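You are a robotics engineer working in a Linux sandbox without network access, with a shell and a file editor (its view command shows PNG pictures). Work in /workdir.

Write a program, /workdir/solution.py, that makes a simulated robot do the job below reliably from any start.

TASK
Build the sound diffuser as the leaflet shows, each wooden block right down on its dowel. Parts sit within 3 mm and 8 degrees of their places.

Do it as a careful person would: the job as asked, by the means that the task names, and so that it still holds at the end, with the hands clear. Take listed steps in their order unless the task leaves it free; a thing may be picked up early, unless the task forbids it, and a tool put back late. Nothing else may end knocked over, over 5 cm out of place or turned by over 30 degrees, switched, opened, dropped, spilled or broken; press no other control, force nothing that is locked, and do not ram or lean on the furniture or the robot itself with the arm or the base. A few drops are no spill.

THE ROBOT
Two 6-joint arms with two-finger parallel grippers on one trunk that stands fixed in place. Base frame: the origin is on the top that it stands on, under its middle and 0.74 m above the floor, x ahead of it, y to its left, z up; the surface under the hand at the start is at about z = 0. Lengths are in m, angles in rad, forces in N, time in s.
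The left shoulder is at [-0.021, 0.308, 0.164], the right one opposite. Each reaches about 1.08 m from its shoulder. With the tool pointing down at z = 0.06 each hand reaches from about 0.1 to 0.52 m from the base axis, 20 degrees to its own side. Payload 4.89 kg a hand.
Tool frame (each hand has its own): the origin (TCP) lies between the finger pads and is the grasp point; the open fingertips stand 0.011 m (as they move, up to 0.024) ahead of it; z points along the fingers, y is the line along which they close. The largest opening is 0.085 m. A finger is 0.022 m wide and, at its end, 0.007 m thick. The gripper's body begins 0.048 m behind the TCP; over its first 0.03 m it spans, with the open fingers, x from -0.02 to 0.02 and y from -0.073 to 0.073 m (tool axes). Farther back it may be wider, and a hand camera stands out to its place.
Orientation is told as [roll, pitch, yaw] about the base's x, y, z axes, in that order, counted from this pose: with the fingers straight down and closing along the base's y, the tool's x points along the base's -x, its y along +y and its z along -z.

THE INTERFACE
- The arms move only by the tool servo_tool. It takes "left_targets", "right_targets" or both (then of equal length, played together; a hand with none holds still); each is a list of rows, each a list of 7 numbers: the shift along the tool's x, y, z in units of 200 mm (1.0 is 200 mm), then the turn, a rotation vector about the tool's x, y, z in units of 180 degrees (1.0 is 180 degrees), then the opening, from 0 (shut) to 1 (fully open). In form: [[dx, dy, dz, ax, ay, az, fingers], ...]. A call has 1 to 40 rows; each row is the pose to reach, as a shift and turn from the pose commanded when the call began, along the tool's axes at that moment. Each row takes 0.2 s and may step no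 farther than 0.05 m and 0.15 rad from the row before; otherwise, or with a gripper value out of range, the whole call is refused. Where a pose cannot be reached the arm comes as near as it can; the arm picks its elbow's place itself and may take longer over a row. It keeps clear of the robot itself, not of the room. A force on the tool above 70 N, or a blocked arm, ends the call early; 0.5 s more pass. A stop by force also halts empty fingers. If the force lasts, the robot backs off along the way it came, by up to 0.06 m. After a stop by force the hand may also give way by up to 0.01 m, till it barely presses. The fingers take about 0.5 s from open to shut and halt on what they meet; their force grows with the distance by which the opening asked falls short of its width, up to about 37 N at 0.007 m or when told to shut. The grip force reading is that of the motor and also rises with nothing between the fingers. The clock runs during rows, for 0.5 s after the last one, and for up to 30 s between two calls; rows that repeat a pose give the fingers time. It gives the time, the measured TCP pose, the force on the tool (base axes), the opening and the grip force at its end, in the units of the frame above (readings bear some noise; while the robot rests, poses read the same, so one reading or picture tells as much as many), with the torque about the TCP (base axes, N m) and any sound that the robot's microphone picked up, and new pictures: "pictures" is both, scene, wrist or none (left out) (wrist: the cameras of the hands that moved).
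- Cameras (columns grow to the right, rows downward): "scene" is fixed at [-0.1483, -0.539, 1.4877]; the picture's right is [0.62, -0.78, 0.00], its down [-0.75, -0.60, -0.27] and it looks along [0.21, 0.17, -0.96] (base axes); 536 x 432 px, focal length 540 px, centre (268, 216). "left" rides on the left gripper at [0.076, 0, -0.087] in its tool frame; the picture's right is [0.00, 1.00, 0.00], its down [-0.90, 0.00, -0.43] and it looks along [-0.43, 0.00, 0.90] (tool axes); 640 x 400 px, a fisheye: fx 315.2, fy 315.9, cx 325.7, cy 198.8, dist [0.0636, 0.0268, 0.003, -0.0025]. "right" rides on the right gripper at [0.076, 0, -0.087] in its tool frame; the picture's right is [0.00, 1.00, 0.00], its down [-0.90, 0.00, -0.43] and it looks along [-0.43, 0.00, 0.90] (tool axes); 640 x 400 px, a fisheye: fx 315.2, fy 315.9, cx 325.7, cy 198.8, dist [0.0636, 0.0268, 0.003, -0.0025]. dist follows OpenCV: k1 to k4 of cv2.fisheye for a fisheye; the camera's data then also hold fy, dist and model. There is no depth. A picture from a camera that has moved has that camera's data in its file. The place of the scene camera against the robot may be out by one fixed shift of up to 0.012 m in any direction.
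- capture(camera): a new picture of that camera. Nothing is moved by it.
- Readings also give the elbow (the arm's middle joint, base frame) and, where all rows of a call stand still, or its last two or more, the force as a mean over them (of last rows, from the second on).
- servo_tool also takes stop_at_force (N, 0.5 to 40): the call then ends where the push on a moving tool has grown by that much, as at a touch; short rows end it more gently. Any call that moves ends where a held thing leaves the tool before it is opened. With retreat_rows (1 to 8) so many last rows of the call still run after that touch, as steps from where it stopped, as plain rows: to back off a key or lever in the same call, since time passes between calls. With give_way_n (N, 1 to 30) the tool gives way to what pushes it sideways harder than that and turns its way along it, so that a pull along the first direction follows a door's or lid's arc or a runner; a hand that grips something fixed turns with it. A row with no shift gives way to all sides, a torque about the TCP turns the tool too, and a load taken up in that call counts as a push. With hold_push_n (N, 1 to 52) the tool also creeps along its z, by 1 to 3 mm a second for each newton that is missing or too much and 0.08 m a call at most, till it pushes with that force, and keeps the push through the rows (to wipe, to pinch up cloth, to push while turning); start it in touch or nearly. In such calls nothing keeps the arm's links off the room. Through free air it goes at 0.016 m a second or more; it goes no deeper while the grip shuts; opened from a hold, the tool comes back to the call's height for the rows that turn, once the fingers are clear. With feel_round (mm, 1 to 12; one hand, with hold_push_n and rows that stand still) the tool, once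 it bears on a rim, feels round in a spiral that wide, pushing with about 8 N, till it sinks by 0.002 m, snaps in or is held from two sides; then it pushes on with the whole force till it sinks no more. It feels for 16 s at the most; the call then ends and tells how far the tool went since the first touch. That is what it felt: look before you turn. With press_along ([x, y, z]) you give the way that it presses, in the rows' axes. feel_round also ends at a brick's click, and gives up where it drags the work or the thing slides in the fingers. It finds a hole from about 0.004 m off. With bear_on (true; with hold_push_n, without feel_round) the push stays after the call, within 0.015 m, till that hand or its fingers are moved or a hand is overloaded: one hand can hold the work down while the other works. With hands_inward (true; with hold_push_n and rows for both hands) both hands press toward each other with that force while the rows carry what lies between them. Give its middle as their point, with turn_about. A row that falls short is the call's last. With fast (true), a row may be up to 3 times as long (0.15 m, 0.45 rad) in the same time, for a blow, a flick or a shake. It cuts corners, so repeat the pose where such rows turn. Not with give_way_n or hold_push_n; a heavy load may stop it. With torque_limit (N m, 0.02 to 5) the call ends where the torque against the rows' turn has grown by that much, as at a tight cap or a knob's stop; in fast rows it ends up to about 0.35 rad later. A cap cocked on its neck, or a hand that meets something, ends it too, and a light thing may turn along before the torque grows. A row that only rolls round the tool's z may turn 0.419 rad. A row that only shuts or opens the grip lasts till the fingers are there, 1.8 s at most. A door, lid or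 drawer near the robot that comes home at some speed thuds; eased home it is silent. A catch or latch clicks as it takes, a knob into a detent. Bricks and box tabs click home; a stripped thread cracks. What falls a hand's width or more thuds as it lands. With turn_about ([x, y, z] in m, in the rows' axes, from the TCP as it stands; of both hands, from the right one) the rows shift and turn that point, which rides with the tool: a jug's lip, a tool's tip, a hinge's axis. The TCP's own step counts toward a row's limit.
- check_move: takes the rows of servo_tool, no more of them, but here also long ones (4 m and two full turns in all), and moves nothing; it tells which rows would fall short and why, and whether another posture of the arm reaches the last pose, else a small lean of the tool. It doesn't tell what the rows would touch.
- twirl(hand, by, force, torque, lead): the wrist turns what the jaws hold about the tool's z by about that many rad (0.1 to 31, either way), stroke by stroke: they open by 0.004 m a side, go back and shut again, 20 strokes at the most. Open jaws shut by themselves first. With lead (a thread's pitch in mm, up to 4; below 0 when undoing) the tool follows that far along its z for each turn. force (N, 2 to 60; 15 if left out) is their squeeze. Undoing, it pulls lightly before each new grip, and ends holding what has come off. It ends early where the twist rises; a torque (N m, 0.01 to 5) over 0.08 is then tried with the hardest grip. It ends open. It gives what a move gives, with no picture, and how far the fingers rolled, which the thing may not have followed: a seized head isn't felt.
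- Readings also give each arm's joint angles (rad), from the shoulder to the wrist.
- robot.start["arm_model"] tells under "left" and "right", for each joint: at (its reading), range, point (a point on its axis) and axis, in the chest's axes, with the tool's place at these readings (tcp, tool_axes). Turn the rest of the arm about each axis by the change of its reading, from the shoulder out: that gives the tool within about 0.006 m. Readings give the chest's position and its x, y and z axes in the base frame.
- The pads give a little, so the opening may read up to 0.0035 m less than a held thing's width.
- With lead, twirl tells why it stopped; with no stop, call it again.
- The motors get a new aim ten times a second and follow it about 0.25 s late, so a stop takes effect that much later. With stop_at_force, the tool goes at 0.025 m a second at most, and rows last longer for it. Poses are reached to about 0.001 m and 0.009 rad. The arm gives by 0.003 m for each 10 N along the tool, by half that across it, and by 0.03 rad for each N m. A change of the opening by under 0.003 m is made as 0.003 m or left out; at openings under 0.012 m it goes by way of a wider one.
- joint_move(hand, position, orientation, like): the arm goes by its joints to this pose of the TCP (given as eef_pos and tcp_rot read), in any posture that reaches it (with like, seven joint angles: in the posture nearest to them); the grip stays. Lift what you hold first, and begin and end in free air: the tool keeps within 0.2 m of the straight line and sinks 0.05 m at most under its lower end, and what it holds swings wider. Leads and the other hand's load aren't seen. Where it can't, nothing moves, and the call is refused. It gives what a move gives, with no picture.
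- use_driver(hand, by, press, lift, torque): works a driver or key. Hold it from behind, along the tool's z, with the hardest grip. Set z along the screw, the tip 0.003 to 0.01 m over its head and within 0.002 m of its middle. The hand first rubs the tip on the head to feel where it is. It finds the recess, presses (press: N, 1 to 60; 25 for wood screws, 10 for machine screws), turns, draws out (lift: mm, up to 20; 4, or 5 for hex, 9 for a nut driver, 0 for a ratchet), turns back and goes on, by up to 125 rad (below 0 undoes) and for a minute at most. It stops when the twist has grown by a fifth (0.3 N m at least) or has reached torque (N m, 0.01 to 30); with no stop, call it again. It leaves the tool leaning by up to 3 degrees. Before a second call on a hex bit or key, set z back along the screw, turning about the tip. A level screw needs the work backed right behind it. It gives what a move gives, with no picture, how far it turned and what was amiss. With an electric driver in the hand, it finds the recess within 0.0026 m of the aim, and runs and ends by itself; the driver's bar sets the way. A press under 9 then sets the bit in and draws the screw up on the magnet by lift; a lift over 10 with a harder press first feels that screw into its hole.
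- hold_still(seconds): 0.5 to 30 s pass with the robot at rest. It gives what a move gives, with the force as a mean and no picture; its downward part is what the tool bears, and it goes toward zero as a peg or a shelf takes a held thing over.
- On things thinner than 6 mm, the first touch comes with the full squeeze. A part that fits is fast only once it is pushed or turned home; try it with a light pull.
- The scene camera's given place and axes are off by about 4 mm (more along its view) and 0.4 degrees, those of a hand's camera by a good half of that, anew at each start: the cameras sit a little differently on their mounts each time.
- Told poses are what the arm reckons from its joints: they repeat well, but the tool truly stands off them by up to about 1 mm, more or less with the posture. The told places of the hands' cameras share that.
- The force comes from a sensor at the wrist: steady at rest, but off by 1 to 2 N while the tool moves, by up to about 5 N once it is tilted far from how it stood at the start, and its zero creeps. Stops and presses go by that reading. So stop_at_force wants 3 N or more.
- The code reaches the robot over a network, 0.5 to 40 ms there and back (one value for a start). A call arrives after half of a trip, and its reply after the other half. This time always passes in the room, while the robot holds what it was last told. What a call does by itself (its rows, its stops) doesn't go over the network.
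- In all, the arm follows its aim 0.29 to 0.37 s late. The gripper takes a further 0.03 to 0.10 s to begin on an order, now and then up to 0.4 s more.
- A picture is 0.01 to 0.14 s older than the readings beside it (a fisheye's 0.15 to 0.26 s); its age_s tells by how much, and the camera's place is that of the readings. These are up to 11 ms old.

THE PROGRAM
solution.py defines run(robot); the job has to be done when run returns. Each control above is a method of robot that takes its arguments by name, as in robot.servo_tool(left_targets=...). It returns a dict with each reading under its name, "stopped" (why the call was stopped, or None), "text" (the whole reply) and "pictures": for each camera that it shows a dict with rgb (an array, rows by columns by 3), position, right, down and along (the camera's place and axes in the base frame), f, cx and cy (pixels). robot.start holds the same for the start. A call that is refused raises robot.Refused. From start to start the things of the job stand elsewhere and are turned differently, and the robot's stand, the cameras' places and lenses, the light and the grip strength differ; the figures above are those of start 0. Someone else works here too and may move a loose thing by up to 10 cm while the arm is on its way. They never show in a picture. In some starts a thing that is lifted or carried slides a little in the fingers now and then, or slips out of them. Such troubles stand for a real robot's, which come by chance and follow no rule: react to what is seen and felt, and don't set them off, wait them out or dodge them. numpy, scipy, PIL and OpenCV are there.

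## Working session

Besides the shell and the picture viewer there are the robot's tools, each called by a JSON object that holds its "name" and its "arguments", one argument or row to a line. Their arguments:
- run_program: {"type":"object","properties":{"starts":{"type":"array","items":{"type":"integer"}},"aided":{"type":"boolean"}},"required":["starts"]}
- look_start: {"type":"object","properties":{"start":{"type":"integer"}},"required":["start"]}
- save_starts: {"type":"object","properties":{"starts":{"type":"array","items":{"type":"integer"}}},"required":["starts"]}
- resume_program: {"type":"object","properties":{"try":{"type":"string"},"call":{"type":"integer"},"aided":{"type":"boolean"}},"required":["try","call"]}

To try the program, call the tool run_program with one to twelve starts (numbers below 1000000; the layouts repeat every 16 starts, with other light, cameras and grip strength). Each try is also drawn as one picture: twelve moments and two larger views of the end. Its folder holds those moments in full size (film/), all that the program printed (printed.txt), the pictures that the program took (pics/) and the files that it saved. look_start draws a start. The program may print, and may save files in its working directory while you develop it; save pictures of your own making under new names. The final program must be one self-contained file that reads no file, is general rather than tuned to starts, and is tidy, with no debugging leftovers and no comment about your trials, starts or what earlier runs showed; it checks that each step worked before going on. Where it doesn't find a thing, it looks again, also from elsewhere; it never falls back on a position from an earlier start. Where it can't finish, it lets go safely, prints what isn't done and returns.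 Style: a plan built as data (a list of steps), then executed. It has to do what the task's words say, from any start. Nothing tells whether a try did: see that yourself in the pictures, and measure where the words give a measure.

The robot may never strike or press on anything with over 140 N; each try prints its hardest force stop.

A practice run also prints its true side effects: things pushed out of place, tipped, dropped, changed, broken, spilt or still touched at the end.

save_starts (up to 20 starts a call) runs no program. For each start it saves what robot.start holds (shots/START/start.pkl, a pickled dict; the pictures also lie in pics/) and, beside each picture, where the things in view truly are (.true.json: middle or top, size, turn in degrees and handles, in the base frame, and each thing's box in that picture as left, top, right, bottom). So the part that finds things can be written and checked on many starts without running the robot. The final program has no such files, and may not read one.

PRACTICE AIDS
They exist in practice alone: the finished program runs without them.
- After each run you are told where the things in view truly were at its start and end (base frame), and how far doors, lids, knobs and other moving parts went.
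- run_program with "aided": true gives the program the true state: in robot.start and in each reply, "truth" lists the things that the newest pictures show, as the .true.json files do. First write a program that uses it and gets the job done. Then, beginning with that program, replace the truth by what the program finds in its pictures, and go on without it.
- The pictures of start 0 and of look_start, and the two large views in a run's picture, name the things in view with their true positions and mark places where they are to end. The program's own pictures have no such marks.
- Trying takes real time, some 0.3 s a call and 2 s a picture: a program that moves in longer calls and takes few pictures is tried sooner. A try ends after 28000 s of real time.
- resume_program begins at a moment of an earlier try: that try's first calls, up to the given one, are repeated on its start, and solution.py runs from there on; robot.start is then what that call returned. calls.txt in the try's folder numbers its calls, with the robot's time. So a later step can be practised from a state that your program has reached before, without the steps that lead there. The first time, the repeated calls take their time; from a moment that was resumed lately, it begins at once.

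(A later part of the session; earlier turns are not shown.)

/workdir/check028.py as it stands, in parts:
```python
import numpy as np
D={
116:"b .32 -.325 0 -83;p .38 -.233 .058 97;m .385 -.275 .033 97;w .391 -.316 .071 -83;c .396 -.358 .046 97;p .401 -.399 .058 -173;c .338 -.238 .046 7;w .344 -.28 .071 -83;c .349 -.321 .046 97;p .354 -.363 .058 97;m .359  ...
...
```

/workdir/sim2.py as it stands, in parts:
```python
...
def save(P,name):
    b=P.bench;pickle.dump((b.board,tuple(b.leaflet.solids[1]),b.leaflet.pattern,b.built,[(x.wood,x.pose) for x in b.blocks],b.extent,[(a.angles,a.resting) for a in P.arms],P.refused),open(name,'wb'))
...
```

View /workdir/v/a.png

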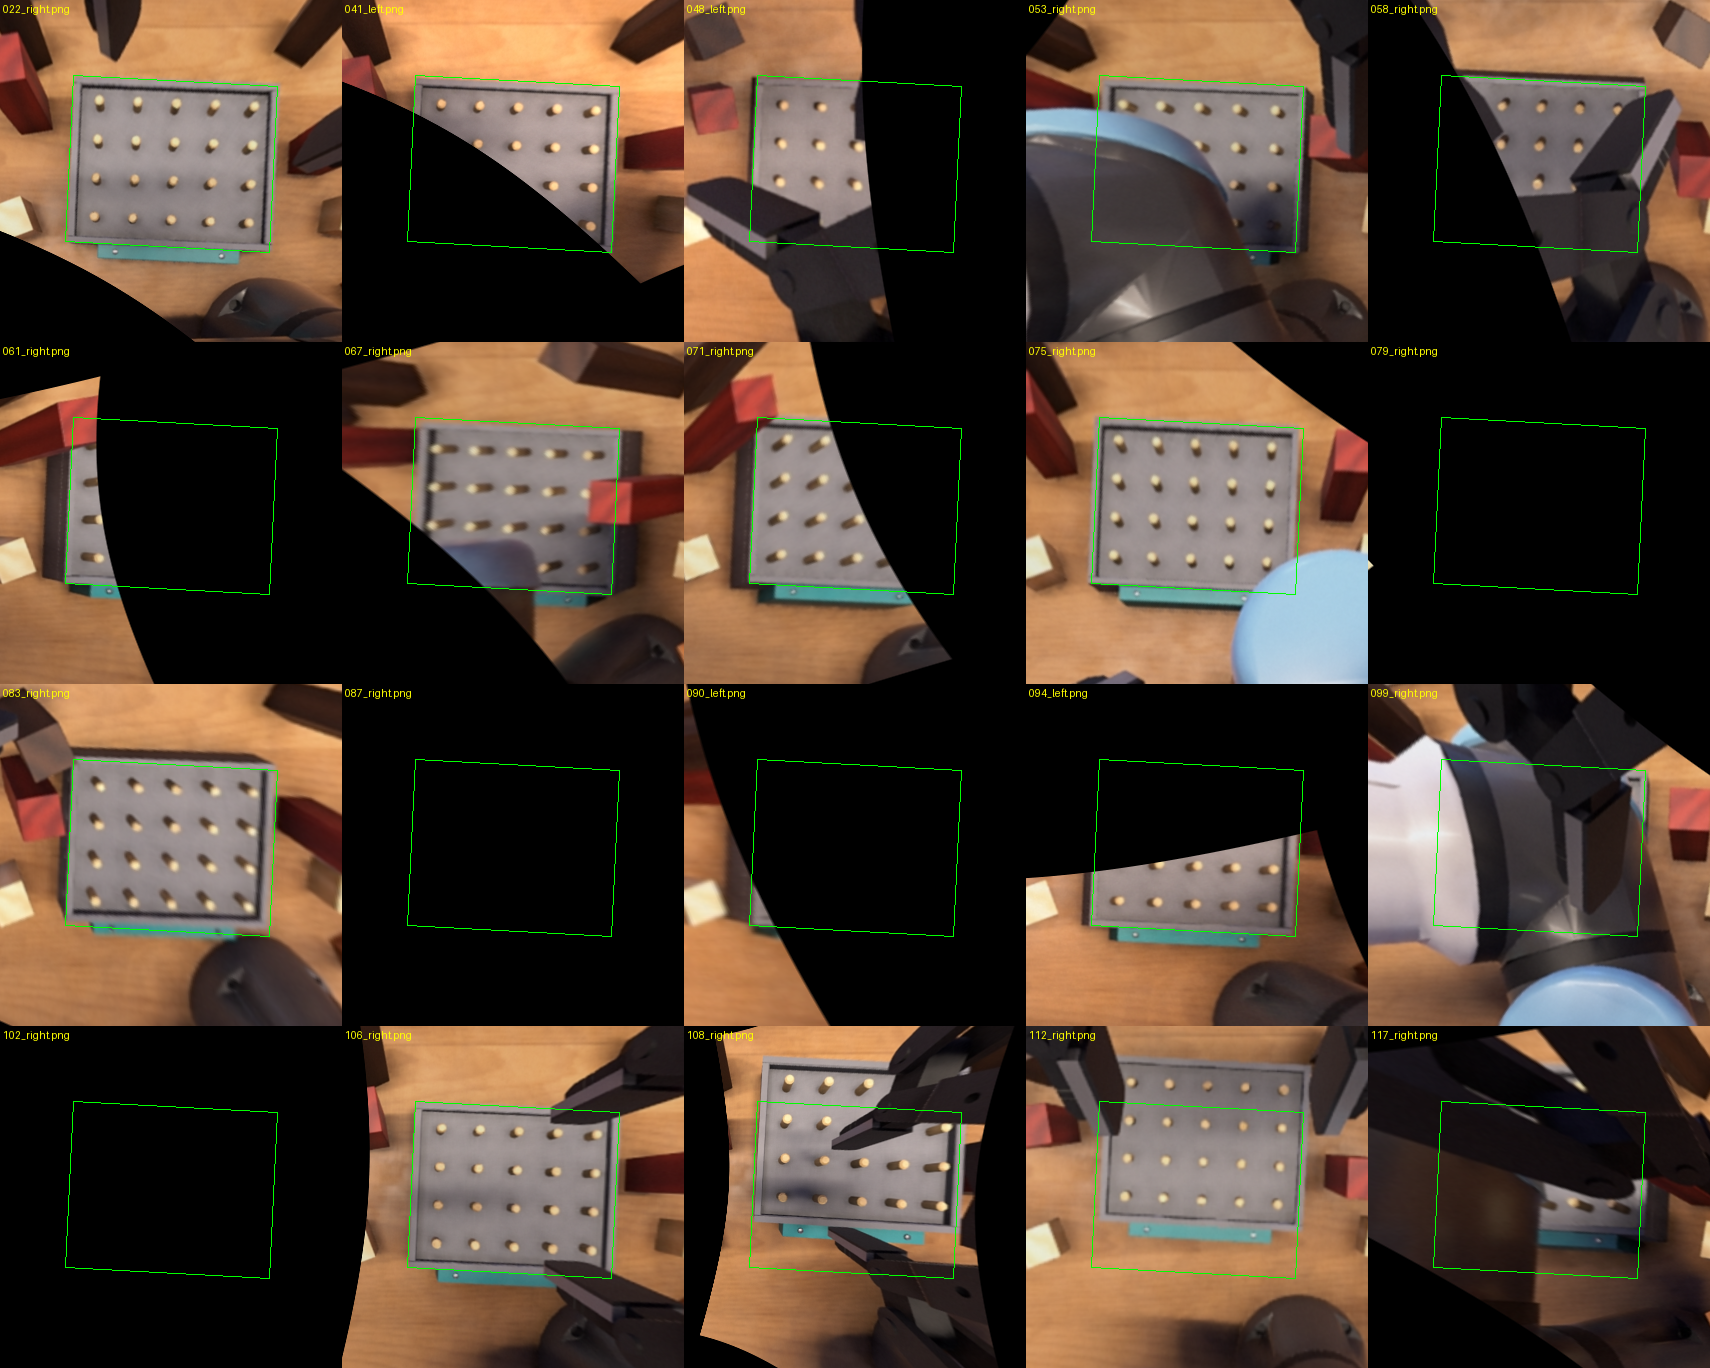

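```bash
cd /workdir; python3 - <<'EOF'
src=open('check028.py').read()
D='''D={
128:"b .3 -.319 0 -91;p .373 -.236 .058 179;m .372 -.278 .033 -90;w .371 -.32 .071 89;c .331 -.235 .046 -2;p .37 -.404 .058 89;c .245 -.318 .046 89;w .33 -.278 .071 89;c .371 -.362 .046 -1;p .329 -.362 .058 179;m .287 -.361 .033 -91;w .289 -.235 .071 179;m .288 -.277 .033 89;p .287 -.319 .058 -1;m .247 -.234 .033 179;w .286 -.402 .071 89",
129:"b .265 -.076 0 -89;p .208 -.035 .058 -178;m .295 -.16 .033 -179;w .249 .008 .071 -89;c .292 .009 .046 -88;p .337 -.158 .058 -178;c .336 -.117 .046 1;w .335 -.074 .071 -89;c .21 -.077 .046 92;p .252 -.077 .058 -179;m .251 -.035 .033 -89;w .21 -.12 .071 1;m .253 -.119 .033 -179;p .334 .01 .058 -89;m .334 -.033 .033 92;w .292 -.033 .071 -89",
130:"b .286 -.305 0 -93;p .352 -.393 .058 87;m .359 -.268 .033 86;w .356 -.31 .071 -94;c .32 -.223 .046 -94;p .312 -.349 .058 86;c .354 -.352 .046 86;w .318 -.265 .071 86;c .315 -.307 .046 -94;p .362 -.226 .058 176;m .275 -.263 .033 -94;w .278 -.22 .071 176;m .31 -.391 .033 176;p .273 -.305 .058 177;m .27 -.346 .033 176;w .268 -.388 .071 86",
131:"b .298 -.399 0 -94;p .374 -.32 .058 -94;m .372 -.362 .033 176;w .329 -.359 .071 176;c .366 -.446 .046 176;p .363 -.487 .058 -4;c .332 -.317 .046 177;w .28 -.482 .071 86;c .327 -.401 .046 177;p .324 -.442 .058 176;m .282 -.44 .033 -3;w .369 -.403 .071 176;m .249 -.312 .033 86;p .285 -.398 .058 86;m .322 -.485 .033 86;w .29 -.314 .071 -94",
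132:"b .322 -.322 0 -83;p .382 -.229 .058 7;m .387 -.272 .033 96;w .393 -.313 .071 98;c .398 -.355 .046 97;p .403 -.396 .058 -173;c .34 -.235 .046 8;w .346 -.277 .071 -173;c .351 -.319 .046 -173;p .356 -.36 .058 98;m .362 -.402 .033 98;w .299 -.24 .071 -173;m .304 -.282 .033 -172;p .309 -.324 .058 -83;m .315 -.366 .033 97;w .32 -.407 .071 -82",
133:"b .304 -.428 0 101;p .366 -.459 .058 -169;m .374 -.5 .033 101;w .234 -.441 .071 11;c .292 -.516 .046 101;p .268 -.392 .058 11;c .358 -.417 .046 -79;w .333 -.508 .071 -169;c .342 -.335 .046 -79;p .251 -.524 .058 11;m .308 -.384 .033 -168;w .284 -.474 .071 -169;m .325 -.466 .033 11;p .317 -.425 .058 11;m .242 -.483 .033 11;w .35 -.376 .071 -79",
138:"b .31 -.513 0 -7;p .402 -.454 .058 82;m .35 -.531 .033 173;w .345 -.573 .071 -97;c .386 -.579 .046 -98;p .355 -.49 .058 -98;c .304 -.568 .046 -98;w .225 -.515 .071 -8;c .314 -.484 .046 83;p .309 -.526 .058 -97;m .397 -.495 .033 83;w .319 -.442 .071 172;m .267 -.521 .033 173;p .262 -.562 .058 -97;m .278 -.437 .033 172;w .392 -.537 .071 -98",
140:"b .231 -.213 0 104;p .141 -.149 .058 -76;m .182 -.139 .033 14;w .265 -.291 .071 105;c .264 -.118 .046 -166;p .193 -.18 .058 15;c .285 -.199 .046 -166;w .274 -.159 .071 104;c .224 -.302 .046 -76;p .183 -.312 .058 104;m .173 -.272 .033 -75;w .163 -.231 .071 104;m .233 -.169 .033 -76;p .295 -.24 .058 -76;m .254 -.25 .033 -166;w .223 -.129 .071 -75",
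144:"b .298 -.321 0 -90;p .368 -.237 .058 -180;m .369 -.279 .033 -90;w .369 -.321 .071 90;c .327 -.237 .046 0;p .369 -.405 .058 90;c .369 -.362 .046 91;w .327 -.279 .071 90;c .327 -.321 .046 0;p .327 -.363 .058 -180;m .285 -.363 .033 -90;w .284 -.237 .071 -180;m .327 -.405 .033 90;p .285 -.321 .058 0;m .243 -.237 .033 180;w .285 -.405 .071 90",
145:"b .262 -.078 0 -88;p .33 .009 .058 -88;m .294 -.161 .033 -178;w .246 .005 .071 -88;c .288 .007 .046 -88;p .336 -.159 .058 -178;c .207 -.079 .046 2;w .333 -.076 .071 -178;c .291 -.077 .046 92;p .249 -.078 .058 -178;m .248 -.036 .033 93;w .209 -.121 .071 -178;m .251 -.12 .033 92;p .206 -.038 .058 -179;m .332 -.033 .033 92;w .29 -.035 .071 -178",
146:"b .307 -.309 0 -94;p .372 -.397 .058 87;m .38 -.272 .033 86;w .378 -.313 .071 -93;c .341 -.227 .046 -3;p .333 -.352 .058 86;c .375 -.355 .046 86;w .338 -.268 .071 86;c .336 -.311 .046 -94;p .383 -.229 .058 176;m .33 -.394 .033 -4;w .299 -.224 .071 176;m .297 -.266 .033 176;p .294 -.308 .058 176;m .291 -.35 .033 177;w .288 -.392 .071 -93",
147:"b .295 -.399 0 -96;p .374 -.323 .058 -96;m .37 -.365 .033 174;w .328 -.36 .071 84;c .362 -.448 .046 174;p .357 -.49 .058 -7;c .333 -.319 .046 174;w .274 -.481 .071 84;c .324 -.402 .046 86;p .32 -.443 .058 175;m .278 -.44 .033 84;w .366 -.406 .071 84;m .316 -.486 .033 84;p .283 -.398 .058 -96;m .249 -.31 .033 84;w .291 -.314 .071 174"}
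'''
exec('import numpy as np\n'+D+src[src.index('Z=dict'):])
import glob,os
from PIL import Image,ImageDraw
S=Image.new('RGB',(1920,1080))
for n,s in enumerate(D):
    a=Image.open(sorted(glob.glob(f'runs/029_start{s}/film/11_*.png'))[-1]).convert('RGB').crop((110,0,530,400)).resize((283,270),Image.LANCZOS)
    f=sorted(glob.glob(f'runs/029_start{s}/pics/*_*.png'),key=lambda p:int(os.path.basename(p).split('_')[0]))[-1]
    b=Image.open(f).convert('RGB').crop((90,0,560,360)).resize((353,270),Image.LANCZOS);ImageDraw.Draw(a).text((4,4),str(s),fill='yellow')
    S.paste(a,(640*(n%3),270*(n//3)));S.paste(b,(640*(n%3)+283,270*(n//3)))
S.save('v/ends3.png')
EOF
cat runs/02[89]_start*/printed.txt | sed 's/maple\|cherry\|padauk\|walnut/X/' | sort | uniq -c; grep -l slipped runs/02[89]_start*/printed.txt | wc -l; cmp solution.py runs/029_start147/solution.py && echo same
```

```text
128 xy 0.9 mm  z 0.5 mm  yaw 1 deg  m.c../wmpmw/cw.p./pmwcp pattern ok
129 xy 1.2 mm  z 0.5 mm  yaw 1 deg  .pcw./wmpm./cw..m/pmwcp pattern ok
130 xy 1.1 mm  z 0.5 mm  yaw 1 deg  ...../wmpmw/cwcpm/pmwcp pattern ok
131 xy 0.8 mm  z 0.5 mm  yaw 1 deg  m..../w.pmw/cwcpm/pmwcp pattern ok
132 xy 0.8 mm  z 0.5 mm  yaw 1 deg  ...../wmpmw/cwcpm/pmwcp pattern ok
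133 xy 0.9 mm  z 0.5 mm  yaw 1 deg  mpcwc/wmpm./cw.p./pmw.. pattern ok
138 xy 1.0 mm  z 0.5 mm  yaw 1 deg  .pcwc/wmpmw/..cpm/.mw.p pattern ok
140 xy 0.8 mm  z 0.5 mm  yaw 1 deg  .pcwc/wm.mw/c..pm/pmw.p pattern ok
144 xy 0.7 mm  z 0.5 mm  yaw 1 deg  m..../w.pmw/cwcpm/pmwcp pattern ok
145 xy 1.0 mm  z 0.5 mm  yaw 1 deg  .pcw./wmpm./cwc.m/pmw.p pattern ok
146 xy 1.0 mm  z 0.5 mm  yaw 1 deg  ...../wmpmw/cwcpm/pmwcp pattern ok
147 xy 1.0 mm  z 0.5 mm  yaw 2 deg  m..../w.pmw/cwcpm/pmwcp pattern ok
     24 The diffuser is built.
      7 a pose is out of the right arm's reach; trying anew
     21 the X block cannot be taken as planned; trying anew
     26 the X block slipped from the fingers; trying anew
      2 the board cannot be taken as planned; trying anew
9
same
```

View /workdir/v/ends3.png

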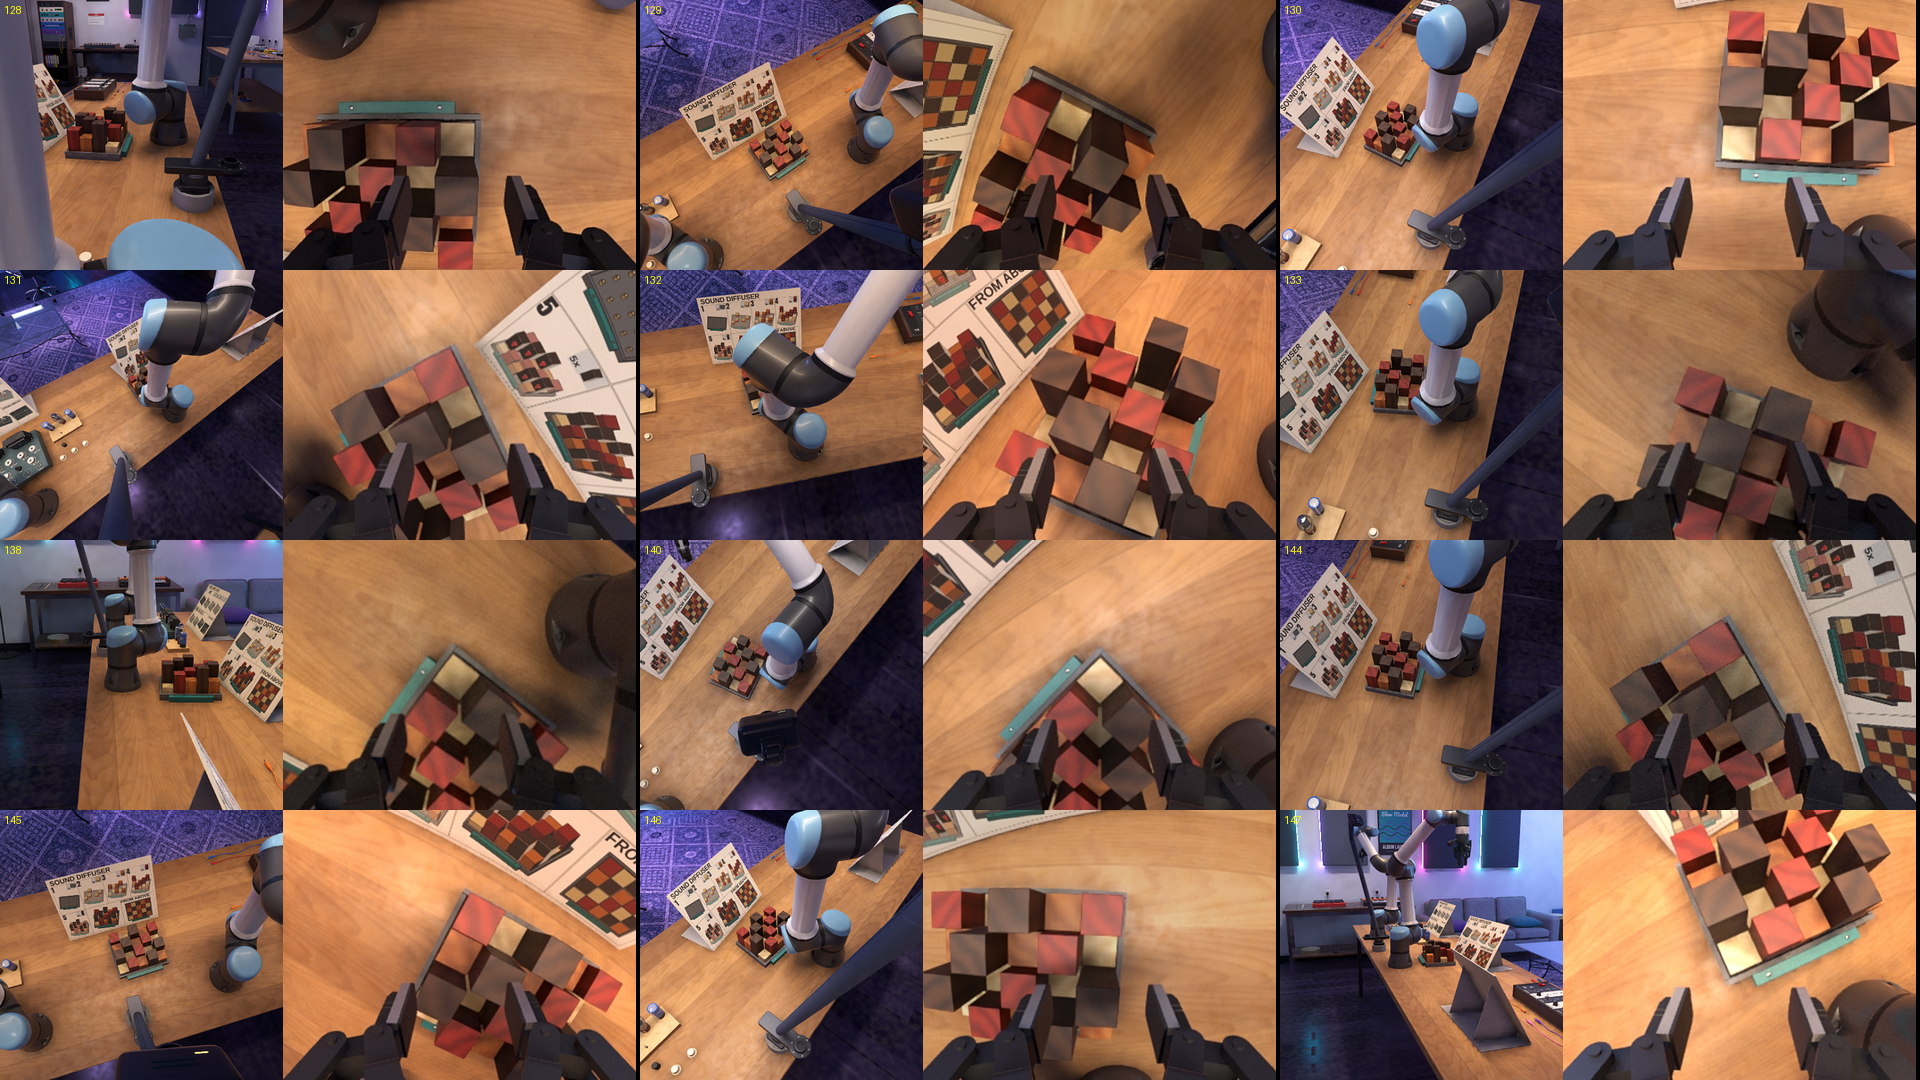

